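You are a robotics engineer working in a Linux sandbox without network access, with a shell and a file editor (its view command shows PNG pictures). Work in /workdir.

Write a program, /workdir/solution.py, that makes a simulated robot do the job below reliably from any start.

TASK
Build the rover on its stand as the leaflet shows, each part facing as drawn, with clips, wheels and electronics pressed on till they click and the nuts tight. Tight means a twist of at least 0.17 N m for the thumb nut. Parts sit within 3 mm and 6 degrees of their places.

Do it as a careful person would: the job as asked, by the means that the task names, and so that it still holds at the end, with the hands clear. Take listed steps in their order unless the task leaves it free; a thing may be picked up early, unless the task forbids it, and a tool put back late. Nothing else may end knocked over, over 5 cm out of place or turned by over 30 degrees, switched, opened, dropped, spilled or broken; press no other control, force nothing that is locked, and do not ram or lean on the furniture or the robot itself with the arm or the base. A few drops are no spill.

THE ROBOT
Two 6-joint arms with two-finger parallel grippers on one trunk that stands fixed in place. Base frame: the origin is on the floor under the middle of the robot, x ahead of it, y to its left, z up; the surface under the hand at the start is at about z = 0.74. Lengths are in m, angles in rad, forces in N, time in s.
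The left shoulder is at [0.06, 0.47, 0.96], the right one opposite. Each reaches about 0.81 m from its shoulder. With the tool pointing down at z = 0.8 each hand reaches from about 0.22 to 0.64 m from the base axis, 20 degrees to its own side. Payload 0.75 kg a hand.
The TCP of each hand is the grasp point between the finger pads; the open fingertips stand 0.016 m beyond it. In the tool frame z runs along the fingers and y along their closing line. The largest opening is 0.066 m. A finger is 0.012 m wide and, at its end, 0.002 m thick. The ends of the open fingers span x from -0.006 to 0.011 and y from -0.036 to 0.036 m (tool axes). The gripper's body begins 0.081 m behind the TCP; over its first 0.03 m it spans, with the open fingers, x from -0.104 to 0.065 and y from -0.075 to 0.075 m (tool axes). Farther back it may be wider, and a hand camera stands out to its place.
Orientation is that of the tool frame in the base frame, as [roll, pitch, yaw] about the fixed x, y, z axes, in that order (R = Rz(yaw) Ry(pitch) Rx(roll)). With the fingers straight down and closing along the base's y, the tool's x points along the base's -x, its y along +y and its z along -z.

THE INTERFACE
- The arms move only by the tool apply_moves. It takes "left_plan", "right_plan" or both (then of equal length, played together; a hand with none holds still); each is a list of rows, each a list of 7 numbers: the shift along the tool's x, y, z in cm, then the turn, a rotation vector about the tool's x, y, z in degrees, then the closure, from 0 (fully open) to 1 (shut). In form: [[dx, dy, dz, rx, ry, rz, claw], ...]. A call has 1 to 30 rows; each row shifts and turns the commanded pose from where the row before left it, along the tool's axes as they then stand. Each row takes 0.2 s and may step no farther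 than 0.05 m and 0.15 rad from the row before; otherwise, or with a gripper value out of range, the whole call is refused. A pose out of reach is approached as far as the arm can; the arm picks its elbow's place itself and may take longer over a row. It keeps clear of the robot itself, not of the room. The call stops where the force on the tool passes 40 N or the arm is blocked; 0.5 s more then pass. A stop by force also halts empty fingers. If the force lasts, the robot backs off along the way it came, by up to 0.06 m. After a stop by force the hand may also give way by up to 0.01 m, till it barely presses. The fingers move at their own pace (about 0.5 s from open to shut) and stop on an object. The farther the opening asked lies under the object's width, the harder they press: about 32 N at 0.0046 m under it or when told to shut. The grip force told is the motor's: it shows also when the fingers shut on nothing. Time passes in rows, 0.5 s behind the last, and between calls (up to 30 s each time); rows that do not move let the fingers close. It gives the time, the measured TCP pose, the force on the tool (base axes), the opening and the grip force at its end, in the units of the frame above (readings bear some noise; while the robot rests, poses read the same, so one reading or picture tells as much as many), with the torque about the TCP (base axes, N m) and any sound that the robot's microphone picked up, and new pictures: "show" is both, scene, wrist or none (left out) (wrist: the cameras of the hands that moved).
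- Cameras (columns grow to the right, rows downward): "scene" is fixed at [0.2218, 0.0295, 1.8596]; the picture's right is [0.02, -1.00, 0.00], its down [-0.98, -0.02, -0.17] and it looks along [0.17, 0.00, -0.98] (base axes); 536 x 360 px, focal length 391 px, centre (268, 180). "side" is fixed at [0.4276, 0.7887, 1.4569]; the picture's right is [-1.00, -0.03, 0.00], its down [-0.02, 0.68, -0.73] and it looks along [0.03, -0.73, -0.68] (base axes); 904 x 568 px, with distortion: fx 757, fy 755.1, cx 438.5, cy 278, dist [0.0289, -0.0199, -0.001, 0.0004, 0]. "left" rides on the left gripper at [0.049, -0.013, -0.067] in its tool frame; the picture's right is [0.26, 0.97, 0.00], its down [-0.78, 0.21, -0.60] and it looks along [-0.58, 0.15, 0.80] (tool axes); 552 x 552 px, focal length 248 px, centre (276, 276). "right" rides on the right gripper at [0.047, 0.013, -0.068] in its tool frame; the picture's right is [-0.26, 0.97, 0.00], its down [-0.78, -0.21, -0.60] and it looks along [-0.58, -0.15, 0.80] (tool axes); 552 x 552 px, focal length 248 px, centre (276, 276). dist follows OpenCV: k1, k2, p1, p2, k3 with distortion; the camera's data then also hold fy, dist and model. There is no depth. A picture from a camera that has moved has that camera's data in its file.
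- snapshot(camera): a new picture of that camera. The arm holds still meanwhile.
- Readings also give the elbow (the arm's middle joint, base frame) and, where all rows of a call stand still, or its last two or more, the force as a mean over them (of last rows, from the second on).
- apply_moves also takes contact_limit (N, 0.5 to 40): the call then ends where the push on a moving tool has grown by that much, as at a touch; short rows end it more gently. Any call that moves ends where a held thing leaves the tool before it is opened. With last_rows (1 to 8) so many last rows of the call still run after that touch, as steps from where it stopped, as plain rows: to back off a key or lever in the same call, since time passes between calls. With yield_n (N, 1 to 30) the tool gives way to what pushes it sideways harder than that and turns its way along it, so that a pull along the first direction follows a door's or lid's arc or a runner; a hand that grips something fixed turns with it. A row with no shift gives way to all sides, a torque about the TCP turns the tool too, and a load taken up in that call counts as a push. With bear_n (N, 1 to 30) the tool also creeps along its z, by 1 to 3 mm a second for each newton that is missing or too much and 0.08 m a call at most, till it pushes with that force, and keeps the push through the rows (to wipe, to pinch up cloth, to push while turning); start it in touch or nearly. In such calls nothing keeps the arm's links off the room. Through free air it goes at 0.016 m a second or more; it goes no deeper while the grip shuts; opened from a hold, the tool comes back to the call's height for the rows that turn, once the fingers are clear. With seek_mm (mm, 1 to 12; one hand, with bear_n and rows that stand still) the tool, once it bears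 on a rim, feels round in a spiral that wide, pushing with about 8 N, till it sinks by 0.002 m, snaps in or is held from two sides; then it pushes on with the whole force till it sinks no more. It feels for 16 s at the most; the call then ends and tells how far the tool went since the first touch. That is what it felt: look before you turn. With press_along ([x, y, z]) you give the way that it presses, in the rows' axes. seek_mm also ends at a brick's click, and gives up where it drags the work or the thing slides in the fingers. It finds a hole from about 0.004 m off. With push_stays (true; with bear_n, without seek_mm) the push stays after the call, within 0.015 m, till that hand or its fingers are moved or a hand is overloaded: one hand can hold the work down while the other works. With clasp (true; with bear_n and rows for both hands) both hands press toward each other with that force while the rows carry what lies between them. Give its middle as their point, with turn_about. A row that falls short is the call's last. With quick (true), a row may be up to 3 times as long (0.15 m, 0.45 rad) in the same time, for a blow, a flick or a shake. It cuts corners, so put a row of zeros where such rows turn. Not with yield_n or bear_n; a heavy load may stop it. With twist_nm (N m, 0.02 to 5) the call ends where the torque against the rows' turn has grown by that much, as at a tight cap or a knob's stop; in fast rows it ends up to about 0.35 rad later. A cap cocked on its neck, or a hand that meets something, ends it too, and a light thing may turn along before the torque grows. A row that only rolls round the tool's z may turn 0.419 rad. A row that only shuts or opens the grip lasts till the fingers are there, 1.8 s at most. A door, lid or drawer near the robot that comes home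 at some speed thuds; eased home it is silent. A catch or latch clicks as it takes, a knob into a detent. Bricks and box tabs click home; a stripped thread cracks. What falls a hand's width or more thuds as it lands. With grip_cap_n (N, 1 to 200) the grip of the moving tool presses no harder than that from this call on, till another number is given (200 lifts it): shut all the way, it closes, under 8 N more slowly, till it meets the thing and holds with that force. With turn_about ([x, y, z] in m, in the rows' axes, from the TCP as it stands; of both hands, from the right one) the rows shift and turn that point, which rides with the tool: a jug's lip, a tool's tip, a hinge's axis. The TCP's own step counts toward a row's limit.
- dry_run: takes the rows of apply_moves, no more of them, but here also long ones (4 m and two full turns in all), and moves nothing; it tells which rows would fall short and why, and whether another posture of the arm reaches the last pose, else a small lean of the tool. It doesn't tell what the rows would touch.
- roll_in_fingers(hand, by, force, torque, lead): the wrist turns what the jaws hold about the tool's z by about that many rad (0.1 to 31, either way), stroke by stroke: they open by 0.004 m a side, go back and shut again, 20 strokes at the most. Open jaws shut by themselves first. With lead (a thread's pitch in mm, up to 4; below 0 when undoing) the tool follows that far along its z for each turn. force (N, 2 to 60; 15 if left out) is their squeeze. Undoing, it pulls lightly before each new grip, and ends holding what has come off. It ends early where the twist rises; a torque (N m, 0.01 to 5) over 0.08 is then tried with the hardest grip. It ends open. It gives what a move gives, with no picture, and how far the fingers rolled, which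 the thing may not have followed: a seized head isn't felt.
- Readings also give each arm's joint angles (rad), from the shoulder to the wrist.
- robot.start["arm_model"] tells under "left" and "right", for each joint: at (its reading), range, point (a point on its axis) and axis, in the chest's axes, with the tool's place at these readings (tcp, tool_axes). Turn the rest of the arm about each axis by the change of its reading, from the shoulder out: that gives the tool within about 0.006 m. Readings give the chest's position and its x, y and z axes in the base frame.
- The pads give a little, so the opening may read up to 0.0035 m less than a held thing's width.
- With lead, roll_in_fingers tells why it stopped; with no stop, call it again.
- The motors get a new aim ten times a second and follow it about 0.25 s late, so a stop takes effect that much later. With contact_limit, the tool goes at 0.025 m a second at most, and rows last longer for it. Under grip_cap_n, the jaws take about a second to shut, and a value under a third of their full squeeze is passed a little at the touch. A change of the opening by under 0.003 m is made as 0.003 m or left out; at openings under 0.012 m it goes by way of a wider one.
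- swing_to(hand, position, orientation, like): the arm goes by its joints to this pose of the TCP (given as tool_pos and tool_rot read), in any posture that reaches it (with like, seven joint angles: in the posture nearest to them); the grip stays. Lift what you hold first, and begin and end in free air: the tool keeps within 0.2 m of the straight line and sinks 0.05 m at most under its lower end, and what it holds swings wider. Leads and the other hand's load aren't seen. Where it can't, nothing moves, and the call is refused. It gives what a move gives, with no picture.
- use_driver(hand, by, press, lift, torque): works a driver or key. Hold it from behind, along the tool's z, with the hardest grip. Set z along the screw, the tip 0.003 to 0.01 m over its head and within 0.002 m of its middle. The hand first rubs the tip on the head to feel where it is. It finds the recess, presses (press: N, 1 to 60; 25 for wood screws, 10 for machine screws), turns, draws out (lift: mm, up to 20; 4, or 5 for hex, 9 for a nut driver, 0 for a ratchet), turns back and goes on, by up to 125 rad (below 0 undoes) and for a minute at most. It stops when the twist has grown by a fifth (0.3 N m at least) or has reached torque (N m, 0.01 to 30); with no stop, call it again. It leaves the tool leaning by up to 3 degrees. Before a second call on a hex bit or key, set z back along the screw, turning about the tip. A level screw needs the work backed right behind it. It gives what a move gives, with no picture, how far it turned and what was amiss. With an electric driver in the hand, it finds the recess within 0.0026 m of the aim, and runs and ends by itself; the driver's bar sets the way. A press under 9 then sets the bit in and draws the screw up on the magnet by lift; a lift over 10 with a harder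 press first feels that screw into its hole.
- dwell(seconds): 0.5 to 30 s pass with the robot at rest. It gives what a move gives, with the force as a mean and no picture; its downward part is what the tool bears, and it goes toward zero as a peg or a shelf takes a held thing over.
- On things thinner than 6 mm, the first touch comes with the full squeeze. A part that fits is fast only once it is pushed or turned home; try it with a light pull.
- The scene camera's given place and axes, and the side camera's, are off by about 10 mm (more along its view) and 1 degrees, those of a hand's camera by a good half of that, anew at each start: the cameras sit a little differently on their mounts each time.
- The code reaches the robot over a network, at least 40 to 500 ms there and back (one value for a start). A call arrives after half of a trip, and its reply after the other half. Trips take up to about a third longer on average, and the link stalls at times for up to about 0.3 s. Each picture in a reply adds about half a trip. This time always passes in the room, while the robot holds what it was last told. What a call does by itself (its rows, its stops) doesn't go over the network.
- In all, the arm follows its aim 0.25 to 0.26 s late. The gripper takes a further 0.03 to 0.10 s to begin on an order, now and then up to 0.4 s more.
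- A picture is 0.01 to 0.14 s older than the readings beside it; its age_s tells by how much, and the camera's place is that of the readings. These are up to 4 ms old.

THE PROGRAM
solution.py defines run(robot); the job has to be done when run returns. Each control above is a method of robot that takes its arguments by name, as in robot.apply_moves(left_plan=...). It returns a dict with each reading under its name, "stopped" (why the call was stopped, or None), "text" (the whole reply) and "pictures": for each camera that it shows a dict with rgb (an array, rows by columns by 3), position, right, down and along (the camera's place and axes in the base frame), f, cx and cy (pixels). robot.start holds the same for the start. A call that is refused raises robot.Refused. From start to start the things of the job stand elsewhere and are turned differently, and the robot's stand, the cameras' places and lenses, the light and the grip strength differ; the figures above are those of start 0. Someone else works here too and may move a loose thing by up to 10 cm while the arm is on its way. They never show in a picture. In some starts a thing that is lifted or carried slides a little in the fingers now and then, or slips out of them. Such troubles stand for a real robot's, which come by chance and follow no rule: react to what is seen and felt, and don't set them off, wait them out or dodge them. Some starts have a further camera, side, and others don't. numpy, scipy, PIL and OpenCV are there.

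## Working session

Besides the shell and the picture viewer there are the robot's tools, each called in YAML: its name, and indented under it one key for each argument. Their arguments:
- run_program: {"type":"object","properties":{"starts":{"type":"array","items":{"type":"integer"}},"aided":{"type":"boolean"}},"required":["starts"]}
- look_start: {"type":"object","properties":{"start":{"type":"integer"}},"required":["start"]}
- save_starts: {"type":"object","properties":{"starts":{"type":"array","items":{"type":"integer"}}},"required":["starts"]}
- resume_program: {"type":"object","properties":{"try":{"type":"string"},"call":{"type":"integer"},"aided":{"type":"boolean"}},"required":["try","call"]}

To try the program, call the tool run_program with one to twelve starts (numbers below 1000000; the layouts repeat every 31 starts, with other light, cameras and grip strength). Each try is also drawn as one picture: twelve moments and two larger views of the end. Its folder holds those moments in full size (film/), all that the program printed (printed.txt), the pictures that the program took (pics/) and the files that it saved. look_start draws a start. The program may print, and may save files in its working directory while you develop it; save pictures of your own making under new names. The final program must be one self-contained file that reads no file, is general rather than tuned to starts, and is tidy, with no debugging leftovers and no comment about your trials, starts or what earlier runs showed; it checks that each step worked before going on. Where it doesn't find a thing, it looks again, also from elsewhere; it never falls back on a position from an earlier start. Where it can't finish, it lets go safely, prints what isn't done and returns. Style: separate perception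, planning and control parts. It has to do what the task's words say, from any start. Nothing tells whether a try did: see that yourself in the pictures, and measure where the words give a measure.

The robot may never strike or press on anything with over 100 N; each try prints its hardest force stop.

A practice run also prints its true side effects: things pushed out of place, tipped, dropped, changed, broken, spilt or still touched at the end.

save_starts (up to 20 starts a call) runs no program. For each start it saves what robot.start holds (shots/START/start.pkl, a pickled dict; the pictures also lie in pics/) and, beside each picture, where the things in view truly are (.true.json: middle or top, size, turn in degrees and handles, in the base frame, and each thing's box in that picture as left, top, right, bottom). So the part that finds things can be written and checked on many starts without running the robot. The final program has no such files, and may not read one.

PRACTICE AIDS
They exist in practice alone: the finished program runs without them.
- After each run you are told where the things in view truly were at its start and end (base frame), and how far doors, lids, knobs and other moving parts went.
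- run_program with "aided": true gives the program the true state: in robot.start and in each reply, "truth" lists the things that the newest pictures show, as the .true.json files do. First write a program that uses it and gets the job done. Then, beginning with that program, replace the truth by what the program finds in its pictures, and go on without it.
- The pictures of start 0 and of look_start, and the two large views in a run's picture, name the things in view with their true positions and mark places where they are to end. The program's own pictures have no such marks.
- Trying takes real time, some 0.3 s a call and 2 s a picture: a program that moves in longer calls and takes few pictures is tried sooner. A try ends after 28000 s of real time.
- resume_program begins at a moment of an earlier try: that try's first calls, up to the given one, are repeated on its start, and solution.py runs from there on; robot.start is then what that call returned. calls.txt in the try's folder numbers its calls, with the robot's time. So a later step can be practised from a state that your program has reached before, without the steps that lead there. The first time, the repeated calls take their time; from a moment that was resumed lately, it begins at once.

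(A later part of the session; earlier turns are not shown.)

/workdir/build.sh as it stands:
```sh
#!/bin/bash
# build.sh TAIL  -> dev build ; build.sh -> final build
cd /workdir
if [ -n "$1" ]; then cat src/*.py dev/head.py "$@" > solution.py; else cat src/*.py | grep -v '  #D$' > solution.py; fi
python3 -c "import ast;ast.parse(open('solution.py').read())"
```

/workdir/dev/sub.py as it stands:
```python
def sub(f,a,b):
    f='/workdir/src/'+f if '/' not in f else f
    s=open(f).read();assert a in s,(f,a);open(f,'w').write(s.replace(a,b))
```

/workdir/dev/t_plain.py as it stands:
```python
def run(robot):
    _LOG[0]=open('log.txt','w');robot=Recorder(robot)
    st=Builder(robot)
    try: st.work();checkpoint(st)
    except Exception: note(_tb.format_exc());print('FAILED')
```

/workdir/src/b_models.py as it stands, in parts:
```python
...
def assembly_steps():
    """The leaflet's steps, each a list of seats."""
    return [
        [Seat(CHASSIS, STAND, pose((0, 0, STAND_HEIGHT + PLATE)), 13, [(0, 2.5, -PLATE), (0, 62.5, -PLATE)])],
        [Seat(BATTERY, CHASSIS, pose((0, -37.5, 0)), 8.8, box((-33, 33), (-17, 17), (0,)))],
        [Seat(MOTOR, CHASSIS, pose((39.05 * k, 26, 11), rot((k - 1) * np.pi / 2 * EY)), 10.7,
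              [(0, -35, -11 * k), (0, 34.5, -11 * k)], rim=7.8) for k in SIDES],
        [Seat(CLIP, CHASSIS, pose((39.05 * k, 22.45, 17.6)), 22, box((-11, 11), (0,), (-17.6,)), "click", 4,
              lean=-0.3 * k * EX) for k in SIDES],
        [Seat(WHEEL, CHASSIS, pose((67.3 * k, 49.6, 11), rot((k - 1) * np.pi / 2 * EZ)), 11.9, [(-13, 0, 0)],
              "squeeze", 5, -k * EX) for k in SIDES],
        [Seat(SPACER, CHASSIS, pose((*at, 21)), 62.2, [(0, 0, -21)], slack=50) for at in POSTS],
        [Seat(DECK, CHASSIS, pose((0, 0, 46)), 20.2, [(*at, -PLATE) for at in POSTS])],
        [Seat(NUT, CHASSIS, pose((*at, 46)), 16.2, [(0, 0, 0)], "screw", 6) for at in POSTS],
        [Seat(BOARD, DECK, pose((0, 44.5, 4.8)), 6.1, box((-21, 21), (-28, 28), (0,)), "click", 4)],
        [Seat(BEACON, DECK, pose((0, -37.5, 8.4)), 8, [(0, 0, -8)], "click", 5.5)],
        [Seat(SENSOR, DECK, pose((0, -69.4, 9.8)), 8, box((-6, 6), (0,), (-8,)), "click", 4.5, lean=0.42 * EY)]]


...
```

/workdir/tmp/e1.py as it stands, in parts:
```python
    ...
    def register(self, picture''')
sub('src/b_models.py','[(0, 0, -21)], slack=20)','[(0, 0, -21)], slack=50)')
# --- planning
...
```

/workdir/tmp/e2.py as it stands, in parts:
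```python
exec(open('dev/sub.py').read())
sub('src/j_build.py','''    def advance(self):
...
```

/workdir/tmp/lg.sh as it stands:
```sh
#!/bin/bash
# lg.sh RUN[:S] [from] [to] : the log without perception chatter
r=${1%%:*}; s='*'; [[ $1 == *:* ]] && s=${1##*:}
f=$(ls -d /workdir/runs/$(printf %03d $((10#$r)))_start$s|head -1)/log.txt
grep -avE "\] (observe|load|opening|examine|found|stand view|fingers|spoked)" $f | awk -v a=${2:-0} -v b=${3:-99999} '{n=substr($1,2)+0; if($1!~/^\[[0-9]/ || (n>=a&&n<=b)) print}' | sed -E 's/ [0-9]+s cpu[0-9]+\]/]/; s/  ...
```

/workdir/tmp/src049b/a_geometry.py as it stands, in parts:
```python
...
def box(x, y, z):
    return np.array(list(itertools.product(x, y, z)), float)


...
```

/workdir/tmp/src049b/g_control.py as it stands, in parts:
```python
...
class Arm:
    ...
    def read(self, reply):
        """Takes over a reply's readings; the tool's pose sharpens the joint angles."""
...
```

```bash
cd /workdir && python3 - <<'E'
exec(open('dev/sub.py').read())
sub('src/b_models.py','box((-11, 11), (0,), (-17.6,)), "click", 4,','box((-11, 11), (0,), (-17.6,)), "click", 5.4,')
E
(tmp/par.sh "$(seq 0 30)" > tmp/par_all.txt 2>&1 &) ; cat > tmp/d34.py <<'E'
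import re,glob,sys,numpy as np
kind=sys.argv[1];least=int(sys.argv[2])
for run in sorted(sum([glob.glob('/workdir/runs/%s_*'%r) for r in sys.argv[3:]],[])):
    held=None;probes=[];slips=[];q=[]
    for l in open(run+'/log.txt',errors='ignore'):
        m=re.match(r'\[(\d+) .*?\] (.*)',l)
        if not m: continue
        c,t=int(m[1]),m[2]
        if t.startswith('settle'): slips=[];probes=[];q=[];sq=t.split()[1]
        if t.startswith('load '): held,qq=re.match(r'load ([a-z ]+?) ([\d.]+)',t).groups();q.append(float(qq))
        if t.startswith('SLIP'): slips.append((len(probes),t.split(']')[1].split()[:2]))
        if t.startswith('probe'):
            b=[np.array(x.split(),float) for x in re.findall(r'\[([^\]]*)\]',t)]
            probes.append((b[0],b[1],b[2]))
        if t.startswith('seated') and held==kind and len(probes)>=least:
            s=np.array(re.findall(r'\[([^\]]*)\]',t)[0].split(),float)
            print(run[-3:],c,'tries',len(probes),'settle',sq,'q %.2f'%np.median(q),'seated miss',s,'slips',slips,'shorts',' '.join('%.0f'%p[2].max() for p in probes))
E
python3 tmp/d34.py motor 4 047 048 049 050 | cut -c1-210; python3 tmp/d34.py "upper deck" 4 047 048 049 | cut -c1-210
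```

```text
311 262 tries 6 settle 0.81 q 0.71 seated miss [ 0.38 -0.48 -0.6 ] slips [] shorts 3 7 7 7 6 3
326 179 tries 4 settle 0.67 q 0.62 seated miss [-0.99 -0.07 -0.41] slips [] shorts 5 5 5 4
328 206 tries 4 settle 0.56 q 0.55 seated miss [-0.53 -0.16 -0.76] slips [] shorts 8 12 11 3
330 239 tries 6 settle 0.83 q 0.67 seated miss [0.65 0.33 0.15] slips [(5, ['0.23', '0.7'])] shorts 6 10 6 6 6 0
331 227 tries 12 settle 0.65 q 0.59 seated miss [-0.14 -0.79  0.02] slips [(0, ['0.47', '0.61'])] shorts 10 11 10 6 11 10 11 11 10 5 5 0
334 201 tries 7 settle 0.79 q 0.77 seated miss [-0.31  0.41 -0.23] slips [] shorts 11 7 7 7 7 7 1
337 226 tries 16 settle 0.67 q 0.60 seated miss [-1.4   0.17  0.29] slips [] shorts 11 11 11 7 11 11 11 11 7 6 11 10 10 10 11 2
337 274 tries 6 settle 0.6 q 0.60 seated miss [-0.71  0.2  -0.78] slips [(0, ['0.42', '0.63']), (0, ['0.5', '0.61'])] shorts 7 6 7 5 8 1
339 236 tries 6 settle 0.87 q 0.72 seated miss [-0.69  0.77 -0.25] slips [(5, ['0.56', '0.76']), (5, ['0.52', '0.68'])] shorts 7 6 6 6 6 4
339 346 tries 16 settle 0.58 q 0.60 seated miss [-1.8   0.72  1.  ] slips [(1, ['0.5', '0.62']), (14, ['0.21', '0.56'])] shorts 6 9 9 9 9 9 6 9 9 9 9 9 9 5 7 2
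410 223 tries 11 settle 0.56 q 0.55 seated miss [-0.82 -0.29 -0.25] slips [(10, ['0.39', '0.55'])] shorts 8 11 11 11 11 11 7 11 11 7 1
418 173 tries 8 settle 0.68 q 0.56 seated miss [-0.09  0.52 -0.44] slips [] shorts 7 6 6 6 6 10 10 0
425 217 tries 8 settle 0.77 q 0.69 seated miss [ 0.72  0.13 -0.24] slips [] shorts -1 -0 7 3 6 4 6 3
432 202 tries 5 settle 0.78 q 0.70 seated miss [ 0.31 -0.    0.19] slips [] shorts 11 11 11 7 1
433 243 tries 6 settle 0.62 q 0.64 seated miss [ 0.43 -0.47 -1.16] slips [] shorts 6 5 6 5 7 2
468 260 tries 5 settle 0.6 q 0.56 seated miss [-0.36  0.1  -0.89] slips [] shorts 11 11 11 11 2
469 189 tries 7 settle 0.53 q 0.56 seated miss [-1.3  -0.1   0.32] slips [] shorts 6 6 7 7 8 7 2
469 225 tries 4 settle 0.65 q 0.56 seated miss [-1.1  -0.42 -0.66] slips [] shorts 11 11 7 2
471 178 tries 5 settle 0.56 q 0.48 seated miss [-0.64  0.44 -1.39] slips [] shorts 2 8 2 8 3
473 188 tries 7 settle 0.62 q 0.59 seated miss [-0.12 -0.06  0.23] slips [] shorts 11 8 6 7 11 11 1
476 300 tries 7 settle 0.83 q 0.77 seated miss [-0.39 -0.27 -0.55] slips [] shorts 7 7 7 7 6 7 3
484 176 tries 5 settle 0.81 q 0.76 seated miss [-0.49  0.79 -0.09] slips [] shorts 11 7 11 11 2
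477 247 tries 11 settle 0.52 q 0.56 seated miss [-0.11  0.7  -1.73] slips [(0, ['0.49', '0.55']), (10, ['0.4', '0.58'])] shorts 8 8 8 7 8 7 6 7 7 6 3
317 502 tries 6 settle 0.64 q 0.56 seated miss [-0.78  0.18 -0.46] slips [(0, ['0.32', '0.56']), (2, ['0.29', '0.5'])] shorts 20 21 20 20 21 15
330 537 tries 6 settle 0.72 q 0.63 seated miss [ 0.42  0.33 -0.72] slips [(1, ['0.24', '0.61']), (3, ['0.5', '0.69'])] shorts 21 20 15 18 14 12
417 540 tries 7 settle 0.78 q 0.69 seated miss [-0.75 -0.98  0.14] slips [(2, ['0.3', '0.69']), (5, ['0.43', '0.69'])] shorts 20 15 20 14 16 20 15
432 508 tries 5 settle 0.73 q 0.61 seated miss [ 0.99 -0.26 -0.75] slips [] shorts 14 11 16 15 11
467 684 tries 7 settle 0.67 q 0.62 seated miss [ 0.16 -0.55 -0.15] slips [(3, ['0.55', '0.63'])] shorts 13 12 16 19 14 18 15
468 540 tries 5 settle 0.65 q 0.57 seated miss [ 0.77  0.03 -0.53] slips [(0, ['0.21', '0.54'])] shorts 20 15 12 14 14
473 567 tries 17 settle 0.66 q 0.62 seated miss [ 0.45 -0.51 -0.34] slips [(0, ['0.21', '0.62']), (16, ['0.54', '0.61'])] shorts 20 21 15 20 20 21 21 13 14 20 20 20 20 20 17 17 15
478 542 tries 6 settle 0.71 q 0.59 seated miss [ 0.5   0.06 -0.36] slips [] shorts 21 13 20 21 15 9
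```

```bash
cd /workdir && for i in $(seq 57); do [ -s tmp/par_all.txt ] && break; sleep 10; done; grep -cE "=====" tmp/par_all.txt; grep -B1 -E "FAIL|trouble|Error" tmp/par_all.txt | cut -c1-200; grep -oE "[0-9]+ transfers [0-9]+s" tmp/par_all.txt | tr '\n' ';'
```

```text
31
34 transfers 27s;38 transfers 28s;37 transfers 24s;32 transfers 25s;30 transfers 16s;31 transfers 12s;34 transfers 18s;34 transfers 19s;33 transfers 35s;31 transfers 15s;33 transfers 108s;34 transfers 27s;32 transfers 16s;35 transfers 190s;33 transfers 21s;32 transfers 24s;30 transfers 16s;37 transfers 21s;31 transfers 19s;30 transfers 16s;34 transfers 34s;34 transfers 20s;30 transfers 17s;34 transfers 115s;37 transfers 29s;31 transfers 28s;34 transfers 20s;32 transfers 19s;32 transfers 23s;33 transfers 16s;35 transfers 19s;
```

```bash
cd /workdir && rm -rf tmp/src052 && cp -r src tmp/src052 && ./build.sh dev/t_plain.py; df -h /workdir | tail -1
```

```text
/dev/vda        252G   46G   36G  57% /
```

run_program:
  starts: [527,528,539,540,541,543,544,548,550,552,553,554]

```text
start 527: the program ran to its end; ended at 3344 s after 1236 calls; force stops 2, the hardest at 40 N; side effects: none; picture: runs/052_start527/film.png
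truly, at the start (base frame, m): rover chassis middle [0.584, 0.314, 0.784], turned -96.0 degrees; upper deck middle [0.668, -0.33, 0.765], turned 2.0 degrees; rover battery middle [0.585, 0.181, 0.75], turned -88.0 degrees; rover motor middle [0.372, 0.109, 0.751], turned 47.0 degrees; rover motor middle [0.399, 0.015, 0.751], turned -163.0 degrees; tall spacer middle [0.636, 0.149, 0.761], turned 151.0 degrees; tall spacer middle [0.539, 0.22, 0.761], turned -65.0 degrees; tall spacer middle [0.405, 0.345, 0.761], turned -101.0 degrees; tall spacer middle [0.38, 0.204, 0.761], turned -132.0 degrees; rover wheel middle [0.33, 0.387, 0.776], turned -177.0 degrees; motor clip middle [0.32, 0.008, 0.748], turned 66.0 degrees; rover wheel middle [0.398, -0.272, 0.776], turned -12.0 degrees; motor clip middle [0.49, 0.208, 0.748], turned 84.0 degrees; thumb nut middle [0.653, 0.106, 0.746], turned 108.0 degrees; thumb nut middle [0.563, -0.291, 0.746], turned 57.0 degrees; thumb nut middle [0.485, -0.33, 0.746], turned -10.0 degrees
truly, at the end (base frame, m): rover chassis middle [0.487, 0.165, 0.793], turned -115.0 degrees; upper deck middle [0.485, 0.178, 0.828], turned -115.0 degrees; rover battery middle [0.453, 0.176, 0.776], turned -115.0 degrees; rover motor middle [0.531, 0.193, 0.775], turned 100.0 degrees; rover motor middle [0.492, 0.112, 0.803], turned -82.0 degrees; tall spacer middle [0.438, 0.224, 0.769], turned -51.0 degrees; tall spacer middle [0.407, 0.158, 0.791], turned -121.0 degrees; tall spacer middle [0.572, 0.175, 0.795], turned 26.0 degrees; tall spacer middle [0.537, 0.101, 0.82], turned 58.0 degrees; rover wheel middle [0.561, 0.202, 0.774], turned 127.0 degrees; motor clip middle [0.524, 0.189, 0.784], turned 65.0 degrees; rover wheel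 middle [0.505, 0.086, 0.814], turned -44.0 degrees; motor clip middle [0.492, 0.122, 0.807], turned 65.0 degrees; thumb nut middle [0.535, 0.112, 0.849], turned 108.0 degrees; thumb nut middle [0.57, 0.187, 0.824], turned 58.0 degrees; thumb nut middle [0.682, -0.383, 0.746], turned -31.0 degrees
Trouble: the open fingers meet something
Trouble: the arm was stopped
Trouble: the arm was stopped on its way
Trouble: the arm was stopped on its way
Giving up: the rover has left its stand
Not done: chassis, battery, motor, motor, clip, clip, wheel, wheel, spacer, spacer, spacer, spacer, upper deck, thumb nut, thumb nut, thumb nut, thumb nut, board, beacon, sensor

start 528: the program ran to its end; ended at 3761 s after 1473 calls; force stops 0; side effects: none; picture: runs/052_start528/film.png
truly, at the start (base frame, m): rover chassis middle [0.559, 0.073, 0.784], turned -98.0 degrees; upper deck middle [0.684, -0.526, 0.756], turned 142.0 degrees; rover battery middle [0.605, 0.354, 0.75], turned 94.0 degrees; rover motor middle [0.404, 0.017, 0.751], turned 8.0 degrees; rover motor middle [0.433, -0.149, 0.751], turned 179.0 degrees; tall spacer middle [0.63, -0.116, 0.761], turned -67.0 degrees; tall spacer middle [0.364, 0.31, 0.761], turned 31.0 degrees; tall spacer middle [0.373, 0.094, 0.761], turned -39.0 degrees; tall spacer middle [0.312, 0.235, 0.761], turned 103.0 degrees; rover wheel middle [0.423, 0.248, 0.776], turned 148.0 degrees; motor clip middle [0.457, -0.217, 0.748], turned 123.0 degrees; rover wheel middle [0.363, -0.46, 0.776], turned -7.0 degrees; motor clip middle [0.388, 0.184, 0.748], turned -173.0 degrees; thumb nut middle [0.439, -0.509, 0.746], turned -92.0 degrees; thumb nut middle [0.41, -0.269, 0.746], turned 166.0 degrees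; thumb nut middle [0.537, -0.557, 0.746], turned -92.0 degrees
truly, at the end (base frame, m): rover chassis middle [0.525, -0.1, 0.804], turned -90.0 degrees; upper deck middle [0.525, -0.1, 0.842], turned -90.0 degrees; rover battery middle [0.487, -0.099, 0.794], turned 90.0 degrees; rover motor middle [0.551, -0.052, 0.795], turned 90.0 degrees; rover motor middle [0.55, -0.147, 0.795], turned 89.0 degrees; tall spacer middle [0.598, -0.143, 0.805], turned -21.0 degrees; tall spacer middle [0.454, -0.062, 0.805], turned -138.0 degrees; tall spacer middle [0.598, -0.057, 0.805], turned 22.0 degrees; tall spacer middle [0.453, -0.137, 0.805], turned -80.0 degrees; rover wheel middle [0.573, -0.168, 0.795], turned -153.0 degrees; motor clip middle [0.547, -0.138, 0.802], turned 89.0 degrees; rover wheel middle [0.575, -0.032, 0.794], turned -3.0 degrees; motor clip middle [0.548, -0.061, 0.802], turned 89.0 degrees; thumb nut middle [0.453, -0.137, 0.836], turned -91.0 degrees; thumb nut middle [0.599, -0.057, 0.836], turned -36.0 degrees; thumb nut middle [0.598, -0.143, 0.836], turned 126.0 degrees
The rover is built.

start 539: the program ran to its end; ended at 2888 s after 1281 calls; force stops 0; side effects: none; picture: runs/052_start539/film.png
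truly, at the start (base frame, m): rover chassis middle [0.475, 0.268, 0.784], turned -87.0 degrees; upper deck middle [0.642, -0.305, 0.756], turned -79.0 degrees; rover battery middle [0.631, 0.359, 0.75], turned -11.0 degrees; rover motor middle [0.299, 0.028, 0.751], turned 3.0 degrees; rover motor middle [0.304, -0.053, 0.751], turned 162.0 degrees; tall spacer middle [0.367, 0.098, 0.761], turned 48.0 degrees; tall spacer middle [0.411, 0.457, 0.746], turned -125.0 degrees; tall spacer middle [0.343, 0.475, 0.761], turned -43.0 degrees; tall spacer middle [0.361, 0.33, 0.761], turned 162.0 degrees; rover wheel middle [0.288, 0.403, 0.776], turned 173.0 degrees; motor clip middle [0.448, 0.156, 0.748], turned -98.0 degrees; rover wheel middle [0.362, -0.289, 0.776], turned -3.0 degrees; motor clip middle [0.383, 0.01, 0.748], turned -29.0 degrees; thumb nut middle [0.639, -0.183, 0.746], turned -20.0 degrees; thumb nut middle [0.399, -0.108, 0.746], turned -136.0 degrees; thumb nut middle [0.511, -0.453, 0.746], turned -109.0 degrees
truly, at the end (base frame, m): rover chassis middle [0.475, 0.05, 0.804], turned -91.0 degrees; upper deck middle [0.476, 0.051, 0.842], turned -91.0 degrees; rover battery middle [0.437, 0.051, 0.794], turned 89.0 degrees; rover motor middle [0.501, 0.098, 0.795], turned 90.0 degrees; rover motor middle [0.5, 0.002, 0.795], turned 89.0 degrees; tall spacer middle [0.548, 0.007, 0.805], turned -64.0 degrees; tall spacer middle [0.403, 0.089, 0.805], turned -66.0 degrees; tall spacer middle [0.549, 0.093, 0.805], turned 81.0 degrees; rover wheel middle [0.525, 0.118, 0.794], turned 175.0 degrees; motor clip middle [0.497, 0.011, 0.802], turned 90.0 degrees; rover wheel middle [0.523, -0.018, 0.794], turned 1.0 degrees; motor clip middle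 [0.498, 0.089, 0.802], turned 90.0 degrees; thumb nut middle [0.404, 0.089, 0.836], turned -43.0 degrees; thumb nut middle [0.549, 0.093, 0.836], turned 145.0 degrees; thumb nut middle [0.548, 0.007, 0.836], turned 17.0 degrees; thumb nut middle [0.403, 0.013, 0.836], turned 146.0 degrees
Trouble: the open fingers meet something
Trouble: the open fingers meet something
The rover is built.

start 540: the program ran to its end; ended at 3375 s after 1316 calls; force stops 0; side effects: none; picture: runs/052_start540/film.png
truly, at the start (base frame, m): rover chassis middle [0.432, 0.17, 0.784], turned -88.0 degrees; upper deck middle [0.616, -0.402, 0.756], turned -55.0 degrees; rover battery middle [0.553, 0.328, 0.75], turned -126.0 degrees; rover motor middle [0.301, -0.067, 0.751], turned 47.0 degrees; rover motor middle [0.324, -0.14, 0.751], turned 155.0 degrees; tall spacer middle [0.509, 0.251, 0.761], turned -163.0 degrees; tall spacer middle [0.287, 0.149, 0.761], turned -105.0 degrees; tall spacer middle [0.355, 0.086, 0.761], turned -132.0 degrees; tall spacer middle [0.225, 0.068, 0.761], turned -114.0 degrees; rover wheel middle [0.25, 0.223, 0.776], turned -168.0 degrees; motor clip middle [0.344, -0.198, 0.748], turned -58.0 degrees; rover wheel middle [0.309, -0.395, 0.776], turned -10.0 degrees; motor clip middle [0.332, 0.042, 0.748], turned 70.0 degrees; thumb nut middle [0.32, -0.305, 0.746], turned -6.0 degrees; thumb nut middle [0.462, -0.162, 0.746], turned -37.0 degrees; thumb nut middle [0.29, -0.497, 0.746], turned 169.0 degrees
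truly, at the end (base frame, m): rover chassis middle [0.425, -0.05, 0.804], turned -91.0 degrees; upper deck middle [0.425, -0.05, 0.842], turned -91.0 degrees; rover battery middle [0.388, -0.049, 0.794], turned -91.0 degrees; rover motor middle [0.452, -0.003, 0.795], turned 89.0 degrees; rover motor middle [0.45, -0.097, 0.795], turned 88.0 degrees; tall spacer middle [0.499, -0.007, 0.805], turned 23.0 degrees; tall spacer middle [0.354, -0.01, 0.805], turned 102.0 degrees; tall spacer middle [0.353, -0.087, 0.805], turned 84.0 degrees; tall spacer middle [0.498, -0.093, 0.805], turned 107.0 degrees; rover wheel middle [0.476, 0.017, 0.795], turned 175.0 degrees; motor clip middle [0.448, -0.011, 0.802], turned 88.0 degrees; rover wheel middle [0.473, -0.118, 0.795], turned 3.0 degrees; motor clip middle [0.447, -0.089, 0.802], turned 88.0 degrees; thumb nut middle [0.354, -0.01, 0.836], turned 9.0 degrees; thumb nut middle [0.353, -0.086, 0.836], turned -65.0 degrees; thumb nut middle [0.498, -0.094, 0.836], turned 89.0 degrees
Trouble: the battery sits askew
The rover is built.

start 541: the program ran to its end; ended at 3130 s after 1218 calls; force stops 0; side effects: none; picture: runs/052_start541/film.png
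truly, at the start (base frame, m): rover chassis middle [0.424, 0.156, 0.784], turned -84.0 degrees; upper deck middle [0.423, -0.256, 0.768], turned -103.0 degrees; rover battery middle [0.549, -0.057, 0.75], turned 106.0 degrees; rover motor middle [0.276, 0.041, 0.751], turned 4.0 degrees; rover motor middle [0.299, -0.112, 0.751], turned 163.0 degrees; tall spacer middle [0.299, 0.266, 0.761], turned 26.0 degrees; tall spacer middle [0.527, 0.275, 0.761], turned 155.0 degrees; tall spacer middle [0.402, 0.067, 0.761], turned 107.0 degrees; tall spacer middle [0.516, 0.363, 0.761], turned 46.0 degrees; rover wheel middle [0.233, 0.282, 0.776], turned 170.0 degrees; motor clip middle [0.571, 0.077, 0.748], turned -41.0 degrees; rover wheel middle [0.264, -0.292, 0.776], turned -8.0 degrees; motor clip middle [0.503, -0.146, 0.748], turned 150.0 degrees; thumb nut middle [0.423, -0.129, 0.746], turned -146.0 degrees; thumb nut middle [0.533, -0.378, 0.746], turned 13.0 degrees; thumb nut middle [0.594, -0.352, 0.746], turned -84.0 degrees
truly, at the end (base frame, m): rover chassis middle [0.425, -0.049, 0.804], turned -91.0 degrees; upper deck middle [0.425, -0.049, 0.842], turned -91.0 degrees; rover battery middle [0.387, -0.049, 0.794], turned -91.0 degrees; rover motor middle [0.451, -0.002, 0.795], turned 89.0 degrees; rover motor middle [0.45, -0.097, 0.795], turned 89.0 degrees; tall spacer middle [0.352, -0.086, 0.805], turned -166.0 degrees; tall spacer middle [0.354, -0.01, 0.805], turned -41.0 degrees; tall spacer middle [0.498, -0.094, 0.805], turned 136.0 degrees; tall spacer middle [0.499, -0.008, 0.805], turned 178.0 degrees; rover wheel middle [0.475, 0.018, 0.794], turned 173.0 degrees; motor clip middle [0.447, -0.088, 0.802], turned 89.0 degrees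; rover wheel middle [0.473, -0.118, 0.795], turned 3.0 degrees; motor clip middle [0.448, -0.011, 0.802], turned 88.0 degrees; thumb nut middle [0.499, -0.008, 0.836], turned 106.0 degrees; thumb nut middle [0.498, -0.094, 0.836], turned -152.0 degrees; thumb nut middle [0.354, -0.01, 0.836], turned -60.0 degrees
Trouble: the motor is not where it was
The rover is built.

start 543: the program ran to its end; ended at 3419 s after 1214 calls; force stops 0; side effects: none; picture: runs/052_start543/film.png
truly, at the start (base frame, m): rover chassis middle [0.409, 0.321, 0.784], turned -85.0 degrees; upper deck middle [0.52, -0.231, 0.763], turned -173.0 degrees; rover battery middle [0.301, 0.512, 0.75], turned -120.0 degrees; rover motor middle [0.281, 0.214, 0.751], turned 33.0 degrees; rover motor middle [0.29, 0.12, 0.751], turned -163.0 degrees; tall spacer middle [0.543, 0.402, 0.761], turned 174.0 degrees; tall spacer middle [0.506, 0.191, 0.761], turned 176.0 degrees; tall spacer middle [0.544, 0.077, 0.761], turned 42.0 degrees; tall spacer middle [0.485, 0.498, 0.769], turned 52.0 degrees; rover wheel middle [0.3, 0.433, 0.776], turned -178.0 degrees; motor clip middle [0.279, 0.35, 0.748], turned -18.0 degrees; rover wheel middle [0.242, -0.122, 0.776], turned -7.0 degrees; motor clip middle [0.553, 0.191, 0.748], turned 125.0 degrees; thumb nut middle [0.567, -0.173, 0.747], turned -2.0 degrees; thumb nut middle [0.34, -0.108, 0.746], turned 11.0 degrees; thumb nut middle [0.311, 0.047, 0.746], turned -80.0 degrees
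truly, at the end (base frame, m): rover chassis middle [0.424, 0.1, 0.804], turned -90.0 degrees; upper deck middle [0.425, 0.101, 0.842], turned -91.0 degrees; rover battery middle [0.387, 0.101, 0.794], turned 90.0 degrees; rover motor middle [0.45, 0.148, 0.795], turned 90.0 degrees; rover motor middle [0.45, 0.053, 0.795], turned 90.0 degrees; tall spacer middle [0.353, 0.139, 0.805], turned 132.0 degrees; tall spacer middle [0.498, 0.143, 0.805], turned 164.0 degrees; rover wheel middle [0.474, 0.168, 0.795], turned 175.0 degrees; motor clip middle [0.447, 0.139, 0.802], turned 90.0 degrees; rover wheel middle [0.474, 0.032, 0.795], turned 2.0 degrees; thumb nut middle [0.353, 0.063, 0.836], turned 2.0 degrees; thumb nut middle [0.353, 0.139, 0.836], turned 148.0 degrees; thumb nut middle [0.498, 0.143, 0.836], turned 49.0 degrees; thumb nut middle [0.498, 0.057, 0.836], turned -173.0 degrees; control board middle [0.469, 0.1, 0.841], turned -90.0 degrees; signal beacon middle [0.387, 0.101, 0.849], turned -155.0 degrees
Trouble: the motor does not go home in its seat
The rover is built.

start 544: the program ran to its end; ended at 3767 s after 1444 calls; force stops 0; side effects: none; picture: runs/052_start544/film.png
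truly, at the start (base frame, m): rover chassis middle [0.498, 0.128, 0.784], turned -92.0 degrees; upper deck middle [0.579, -0.226, 0.768], turned 18.0 degrees; rover battery middle [0.344, 0.064, 0.75], turned 2.0 degrees; rover motor middle [0.351, -0.111, 0.751], turned 1.0 degrees; rover motor middle [0.448, -0.209, 0.751], turned 124.0 degrees; tall spacer middle [0.618, 0.377, 0.761], turned -171.0 degrees; tall spacer middle [0.459, -0.034, 0.761], turned -20.0 degrees; tall spacer middle [0.466, 0.03, 0.761], turned -92.0 degrees; tall spacer middle [0.657, 0.154, 0.769], turned 55.0 degrees; rover wheel middle [0.471, 0.312, 0.776], turned -157.0 degrees; motor clip middle [0.361, 0.186, 0.748], turned 133.0 degrees; rover wheel middle [0.374, -0.444, 0.776], turned 18.0 degrees; motor clip middle [0.392, -0.373, 0.748], turned 87.0 degrees; thumb nut middle [0.48, -0.579, 0.746], turned -167.0 degrees; thumb nut middle [0.76, -0.487, 0.746], turned -48.0 degrees; thumb nut middle [0.469, -0.322, 0.746], turned -134.0 degrees
truly, at the end (base frame, m): rover chassis middle [0.524, -0.1, 0.804], turned -91.0 degrees; upper deck middle [0.524, -0.1, 0.842], turned -90.0 degrees; rover battery middle [0.487, -0.099, 0.794], turned 90.0 degrees; rover motor middle [0.55, -0.052, 0.795], turned 90.0 degrees; rover motor middle [0.549, -0.148, 0.795], turned 88.0 degrees; tall spacer middle [0.453, -0.061, 0.805], turned 34.0 degrees; tall spacer middle [0.598, -0.057, 0.805], turned -25.0 degrees; tall spacer middle [0.452, -0.137, 0.805], turned -1.0 degrees; rover wheel middle [0.572, -0.169, 0.794], turned -162.0 degrees; motor clip middle [0.547, -0.061, 0.802], turned 90.0 degrees; rover wheel middle [0.573, -0.032, 0.794], turned -3.0 degrees; motor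 clip middle [0.546, -0.139, 0.802], turned 88.0 degrees; thumb nut middle [0.597, -0.143, 0.836], turned 57.0 degrees; thumb nut middle [0.452, -0.137, 0.836], turned 86.0 degrees; thumb nut middle [0.453, -0.061, 0.836], turned 63.0 degrees; thumb nut middle [0.598, -0.057, 0.836], turned -133.0 degrees
The rover is built.

start 548: the program ran to its end; ended at 2857 s after 1228 calls; force stops 0; side effects: none; picture: runs/052_start548/film.png
truly, at the start (base frame, m): rover chassis middle [0.482, 0.261, 0.784], turned -108.0 degrees; upper deck middle [0.582, -0.05, 0.767], turned 20.0 degrees; rover battery middle [0.374, 0.576, 0.75], turned 84.0 degrees; rover motor middle [0.297, 0.229, 0.751], turned 6.0 degrees; rover motor middle [0.395, 0.037, 0.751], turned 150.0 degrees; tall spacer middle [0.55, 0.586, 0.761], turned -58.0 degrees; tall spacer middle [0.662, 0.384, 0.761], turned 68.0 degrees; tall spacer middle [0.567, 0.419, 0.761], turned -156.0 degrees; tall spacer middle [0.716, 0.359, 0.761], turned 123.0 degrees; rover wheel middle [0.316, 0.443, 0.776], turned 179.0 degrees; motor clip middle [0.372, 0.378, 0.748], turned 166.0 degrees; rover wheel middle [0.359, -0.243, 0.776], turned 16.0 degrees; motor clip middle [0.365, -0.113, 0.748], turned -74.0 degrees; thumb nut middle [0.678, -0.246, 0.746], turned -129.0 degrees; thumb nut middle [0.33, -0.173, 0.746], turned -33.0 degrees; thumb nut middle [0.368, -0.061, 0.746], turned 126.0 degrees
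truly, at the end (base frame, m): rover chassis middle [0.475, 0.1, 0.804], turned -91.0 degrees; upper deck middle [0.475, 0.101, 0.842], turned -91.0 degrees; rover battery middle [0.437, 0.1, 0.794], turned -91.0 degrees; rover motor middle [0.502, 0.148, 0.795], turned 90.0 degrees; rover motor middle [0.501, 0.052, 0.795], turned 90.0 degrees; tall spacer middle [0.549, 0.142, 0.805], turned 36.0 degrees; tall spacer middle [0.403, 0.063, 0.805], turned 80.0 degrees; tall spacer middle [0.404, 0.14, 0.805], turned 161.0 degrees; tall spacer middle [0.548, 0.057, 0.805], turned 62.0 degrees; rover wheel middle [0.525, 0.168, 0.795], turned 150.0 degrees; motor clip middle [0.497, 0.061, 0.802], turned 91.0 degrees; rover wheel middle [0.524, 0.032, 0.795], turned 1.0 degrees; motor clip middle [0.498, 0.139, 0.802], turned -90.0 degrees; thumb nut middle [0.403, 0.063, 0.836], turned -90.0 degrees; thumb nut middle [0.404, 0.139, 0.836], turned 135.0 degrees; thumb nut middle [0.549, 0.142, 0.836], turned 71.0 degrees
The rover is built.

start 550: the program ran to its end; ended at 3384 s after 1184 calls; force stops 0; side effects: none; picture: runs/052_start550/film.png
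truly, at the start (base frame, m): rover chassis middle [0.357, 0.157, 0.784], turned -92.0 degrees; upper deck middle [0.465, -0.215, 0.767], turned 112.0 degrees; rover battery middle [0.28, -0.018, 0.75], turned 21.0 degrees; rover motor middle [0.238, 0.063, 0.751], turned 23.0 degrees; rover motor middle [0.25, -0.149, 0.751], turned 148.0 degrees; tall spacer middle [0.612, 0.25, 0.761], turned -140.0 degrees; tall spacer middle [0.487, 0.151, 0.761], turned -4.0 degrees; tall spacer middle [0.547, 0.078, 0.761], turned 103.0 degrees; tall spacer middle [0.33, 0.336, 0.761], turned 149.0 degrees; rover wheel middle [0.258, 0.294, 0.776], turned -171.0 degrees; motor clip middle [0.335, 0.048, 0.748], turned -112.0 degrees; rover wheel middle [0.267, -0.266, 0.776], turned 30.0 degrees; motor clip middle [0.235, -0.394, 0.748], turned 174.0 degrees; thumb nut middle [0.568, -0.437, 0.746], turned -140.0 degrees; thumb nut middle [0.614, -0.351, 0.746], turned 77.0 degrees; thumb nut middle [0.457, -0.41, 0.746], turned 39.0 degrees
truly, at the end (base frame, m): rover chassis middle [0.425, -0.05, 0.804], turned -89.0 degrees; upper deck middle [0.425, -0.051, 0.842], turned -89.0 degrees; rover battery middle [0.387, -0.051, 0.794], turned 91.0 degrees; rover motor middle [0.45, -0.003, 0.795], turned 90.0 degrees; rover motor middle [0.451, -0.098, 0.795], turned 90.0 degrees; tall spacer middle [0.353, -0.089, 0.805], turned 104.0 degrees; tall spacer middle [0.498, -0.092, 0.805], turned 109.0 degrees; tall spacer middle [0.497, -0.007, 0.805], turned -65.0 degrees; rover wheel middle [0.473, 0.018, 0.795], turned 174.0 degrees; motor clip middle [0.447, -0.012, 0.802], turned 91.0 degrees; rover wheel middle [0.474, -0.118, 0.795], turned 5.0 degrees; motor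 clip middle [0.448, -0.089, 0.802], turned 90.0 degrees; thumb nut middle [0.354, -0.089, 0.836], turned -101.0 degrees; thumb nut middle [0.498, -0.006, 0.836], turned 87.0 degrees; thumb nut middle [0.353, -0.013, 0.836], turned -113.0 degrees; thumb nut middle [0.499, -0.092, 0.836], turned -159.0 degrees
Trouble: the arm was stopped
The rover is built.

start 552: the program ran to its end; ended at 3291 s after 1253 calls; force stops 0; side effects: none; picture: runs/052_start552/film.png
truly, at the start (base frame, m): rover chassis middle [0.435, 0.302, 0.784], turned -112.0 degrees; upper deck middle [0.411, -0.104, 0.768], turned -94.0 degrees; rover battery middle [0.283, 0.291, 0.75], turned -134.0 degrees; rover motor middle [0.241, 0.209, 0.751], turned 22.0 degrees; rover motor middle [0.329, 0.056, 0.751], turned -179.0 degrees; tall spacer middle [0.345, 0.473, 0.761], turned 130.0 degrees; tall spacer middle [0.576, 0.16, 0.761], turned -2.0 degrees; tall spacer middle [0.575, 0.35, 0.761], turned -86.0 degrees; tall spacer middle [0.309, 0.396, 0.761], turned -34.0 degrees; rover wheel middle [0.281, 0.461, 0.776], turned 144.0 degrees; motor clip middle [0.347, 0.176, 0.748], turned -101.0 degrees; rover wheel middle [0.311, -0.276, 0.776], turned 1.0 degrees; motor clip middle [0.252, -0.213, 0.748], turned -63.0 degrees; thumb nut middle [0.471, -0.249, 0.746], turned -6.0 degrees; thumb nut middle [0.537, -0.01, 0.746], turned -118.0 degrees; thumb nut middle [0.58, -0.3, 0.746], turned -102.0 degrees
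truly, at the end (base frame, m): rover chassis middle [0.425, 0.1, 0.804], turned -90.0 degrees; upper deck middle [0.425, 0.101, 0.842], turned -90.0 degrees; rover battery middle [0.388, 0.1, 0.794], turned 90.0 degrees; rover motor middle [0.451, 0.053, 0.795], turned 90.0 degrees; tall spacer middle [0.498, 0.144, 0.805], turned -110.0 degrees; tall spacer middle [0.499, 0.058, 0.805], turned -71.0 degrees; tall spacer middle [0.353, 0.062, 0.805], turned 65.0 degrees; tall spacer middle [0.353, 0.139, 0.805], turned -71.0 degrees; rover wheel middle [0.474, 0.168, 0.795], turned 176.0 degrees; motor clip middle [0.448, 0.139, 0.802], turned 90.0 degrees; rover wheel middle [0.474, 0.032, 0.795], turned 2.0 degrees; motor clip middle [0.448, 0.062, 0.802], turned 90.0 degrees; thumb nut middle [0.498, 0.143, 0.836], turned -116.0 degrees; thumb nut middle [0.353, 0.138, 0.836], turned -135.0 degrees; thumb nut middle [0.353, 0.062, 0.836], turned 158.0 degrees; thumb nut middle [0.498, 0.057, 0.836], turned 151.0 degrees
Trouble: the battery is not where it was
The rover is built.

start 553: the program ran to its end; ended at 2802 s after 1183 calls; force stops 0; side effects: none; picture: runs/052_start553/film.png
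truly, at the start (base frame, m): rover chassis middle [0.479, 0.097, 0.784], turned -77.0 degrees; upper deck middle [0.562, -0.48, 0.756], turned -25.0 degrees; rover battery middle [0.387, -0.122, 0.75], turned 132.0 degrees; rover motor middle [0.288, -0.021, 0.751], turned 42.0 degrees; rover motor middle [0.312, -0.202, 0.751], turned 163.0 degrees; tall spacer middle [0.556, 0.233, 0.761], turned 37.0 degrees; tall spacer middle [0.571, 0.339, 0.761], turned -150.0 degrees; tall spacer middle [0.488, 0.32, 0.761], turned 149.0 degrees; tall spacer middle [0.493, -0.065, 0.765], turned 144.0 degrees; rover wheel middle [0.375, 0.236, 0.776], turned 155.0 degrees; motor clip middle [0.3, 0.084, 0.748], turned 165.0 degrees; rover wheel middle [0.299, -0.405, 0.776], turned -23.0 degrees; motor clip middle [0.4, -0.025, 0.748], turned 180.0 degrees; thumb nut middle [0.395, -0.238, 0.746], turned 151.0 degrees; thumb nut middle [0.412, -0.539, 0.746], turned 134.0 degrees; thumb nut middle [0.587, -0.328, 0.746], turned -87.0 degrees
truly, at the end (base frame, m): rover chassis middle [0.475, -0.1, 0.804], turned -90.0 degrees; upper deck middle [0.475, -0.1, 0.842], turned -91.0 degrees; rover battery middle [0.437, -0.099, 0.794], turned -91.0 degrees; rover motor middle [0.502, -0.053, 0.795], turned 90.0 degrees; rover motor middle [0.5, -0.148, 0.795], turned 90.0 degrees; tall spacer middle [0.403, -0.138, 0.805], turned -102.0 degrees; tall spacer middle [0.403, -0.061, 0.805], turned -43.0 degrees; tall spacer middle [0.548, -0.143, 0.805], turned -65.0 degrees; rover wheel middle [0.525, -0.032, 0.795], turned 179.0 degrees; motor clip middle [0.497, -0.139, 0.802], turned 89.0 degrees; rover wheel middle [0.524, -0.168, 0.795], turned 9.0 degrees; motor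 clip middle [0.497, -0.062, 0.802], turned 89.0 degrees; thumb nut middle [0.549, -0.057, 0.836], turned -3.0 degrees; thumb nut middle [0.548, -0.143, 0.836], turned -11.0 degrees; thumb nut middle [0.404, -0.061, 0.836], turned 133.0 degrees; thumb nut middle [0.403, -0.137, 0.836], turned -173.0 degrees
Trouble: the sensor has slipped
The rover is built.

start 554: the program ran to its end; ended at 3128 s after 1152 calls; force stops 0; side effects: none; picture: runs/052_start554/film.png
truly, at the start (base frame, m): rover chassis middle [0.467, 0.322, 0.784], turned -84.0 degrees; upper deck middle [0.571, -0.305, 0.756], turned -92.0 degrees; rover battery middle [0.329, 0.36, 0.75], turned 84.0 degrees; rover motor middle [0.263, 0.186, 0.751], turned 20.0 degrees; rover motor middle [0.315, -0.102, 0.751], turned 137.0 degrees; tall spacer middle [0.35, 0.268, 0.761], turned -7.0 degrees; tall spacer middle [0.28, 0.41, 0.761], turned -86.0 degrees; tall spacer middle [0.558, 0.547, 0.761], turned 125.0 degrees; tall spacer middle [0.53, 0.162, 0.761], turned 48.0 degrees; rover wheel middle [0.329, 0.489, 0.776], turned 167.0 degrees; motor clip middle [0.254, 0.367, 0.748], turned -92.0 degrees; rover wheel middle [0.309, -0.245, 0.776], turned -17.0 degrees; motor clip middle [0.446, 0.222, 0.748], turned 170.0 degrees; thumb nut middle [0.516, -0.021, 0.746], turned 93.0 degrees; thumb nut middle [0.538, -0.086, 0.746], turned 156.0 degrees; thumb nut middle [0.556, 0.022, 0.746], turned 99.0 degrees
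truly, at the end (base frame, m): rover chassis middle [0.425, 0.1, 0.804], turned -90.0 degrees; upper deck middle [0.425, 0.1, 0.842], turned -90.0 degrees; rover battery middle [0.387, 0.1, 0.794], turned 90.0 degrees; rover motor middle [0.45, 0.147, 0.795], turned 90.0 degrees; rover motor middle [0.451, 0.052, 0.795], turned 90.0 degrees; tall spacer middle [0.353, 0.062, 0.805], turned -37.0 degrees; tall spacer middle [0.354, 0.138, 0.805], turned -113.0 degrees; tall spacer middle [0.499, 0.142, 0.805], turned -124.0 degrees; tall spacer middle [0.498, 0.057, 0.805], turned 102.0 degrees; rover wheel middle [0.474, 0.167, 0.795], turned 126.0 degrees; motor clip middle [0.447, 0.061, 0.802], turned 92.0 degrees; rover wheel middle [0.475, 0.032, 0.795], turned 2.0 degrees; motor clip middle [0.447, 0.138, 0.802], turned 90.0 degrees; thumb nut middle [0.353, 0.138, 0.836], turned 76.0 degrees; thumb nut middle [0.353, 0.062, 0.836], turned 124.0 degrees; thumb nut middle [0.498, 0.142, 0.836], turned 54.0 degrees
The rover is built.
```

```bash
cd /workdir; grep -aE "STOPPED|TROUBLE|HEARD" runs/052_start527/log.txt | grep -av "torque grew" | cut -c1-170 | tail -12; for s in 539 550; do grep -aE -B3 "TROUBLE" runs/052_start$s/log.txt | grep -av "observe\|opening" | cut -c1-190; done
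```

```text
[264 851s cpu121] HEARD snap
[305 963s cpu125] HEARD snap
[337 1048s cpu128] HEARD snap
[387 1198s cpu133] HEARD snap
[964 2516s cpu162] TROUBLE the open fingers meet something
[1209 3234s cpu220] STOPPED left stopped in row 9 (left hand): the force on the tool passed its limit at 40 N (the readings are from after the stop); the commanded pose i
[1209 3234s cpu220] TROUBLE the arm was stopped
[1213 3241s cpu221] STOPPED left stopped in row 8 (left hand): the force on the tool passed its limit at 40 N (the readings are from after the stop); the commanded pose i
[1213 3241s cpu221] TROUBLE the arm was stopped on its way
[1217 3248s cpu221] STOPPED left stopped in row 5 (left hand): the held thing left the tool; the commanded pose is now the measured one
[1217 3248s cpu221] TROUBLE the arm was stopped on its way
[493 1161s cpu89] reached [-0.5  -2.43 -7.28]
[495 1164s cpu89] TROUBLE the open fingers meet something
--
[671 1538s cpu98] reached [-0.52  1.4  -6.56]
[673 1541s cpu98] TROUBLE the open fingers meet something
[454 1317s cpu92] settle 0.63 [-0.06 -0.65  0.17 -0.   -0.04 -0.09] pinch at [ 3.99 -0.1  12.47]
[455 1321s cpu92] STOPPED right stopped in row 9 (right hand): the held thing left the tool; the commanded pose is now the measured one
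[455 1321s cpu92] TROUBLE the arm was stopped
```

```bash
cd /workdir && tmp/lg.sh 052:527 1175 1236 | cut -c1-170; rm -f tmp/a.png; python3 tmp/lk.py 052:527 $(ls runs/052_start527/looks | sed 's/.pkl//' | sort -n | awk '$1>=1190&&$1<=1222' | tail -6| paste -sd,) "(0,0,552,552,0.7,3)"
```

```text
[1176] reached [ 0.62 -0.52 -0.34]
[1178] STOPPED left stopped in row 5 (left hand): the torque grew by the amount asked; the commanded pose is now the measured one
[1179] turn 38.7 True 2 4 [-0.39 0.17 -0.1 ] 22.4 -0.04
[1185] reached [ 0.54 -1.12 -0.34]
[1187] STOPPED left stopped in row 6 (left hand): the torque grew by the amount asked; the commanded pose is now the measured one
[1188] turn 39.2 True 3 4 [-0.51 -0.3 -1.06] 22.4 -0.12
[1191] misfit thumb nut 1 0.84 [ 0.33 0.27 -1.57 -0.5 0.13 0. ]
[1191] checkpoint 16
[1199] misfit thumb nut 4 0.15 [-0.33 0.6 -0.51 -0.45 -0.22 0. ]
[1199] checkpoint 16
[1199] plan thumb nut 7.6 | l w24 [602. 145. 828.] tilt 15 | l w24 [345. 50. 740.] tilt 15 | l w24 [345. 50. 740.] tilt 10 | l w24 [456. 140. 830.] tilt 10 
[1200] descent 40
[1202] pinpoint thumb nut 0.7 0.9
[1207] reached [-0.05 0.04 0.09]
[1208] settle 0.46 [ 0.37 0.38 0.1 0.08 0.08 -0.2 ] pinch at [ 4.15 0.1 10.64]
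[1209] STOPPED left stopped in row 9 (left hand): the force on the tool passed its limit at 40 N (the readings are from after the stop); the commanded pose is now the mea
[1209] TROUBLE the arm was stopped
[1211] plan thumb nut 4.1 | l w23 [456. 140. 830.] tilt 15 
[1213] STOPPED left stopped in row 8 (left hand): the force on the tool passed its limit at 40 N (the readings are from after the stop); the commanded pose is now the mea
[1213] TROUBLE the arm was stopped on its way
[1215] plan thumb nut 4.1 | l w23 [456. 140. 830.] tilt 15 
[1217] STOPPED left stopped in row 5 (left hand): the held thing left the tool; the commanded pose is now the measured one
[1217] TROUBLE the arm was stopped on its way
[1229] misfit thumb nut 4 0.11 [ 0.57 0.83 0.88 -0.47 0.1 0. ]
[1232] misfit upper deck 1 0.1 [ 0.11 0.69 0.12 0.3 -0.02 -0.24]
[1234] misfit upper deck 3 0.11 [ 0.48 0.05 -0.12 -0.5 0.23 -0.26]
[1236] checkpoint 0
[1236] checkpoint 0
```

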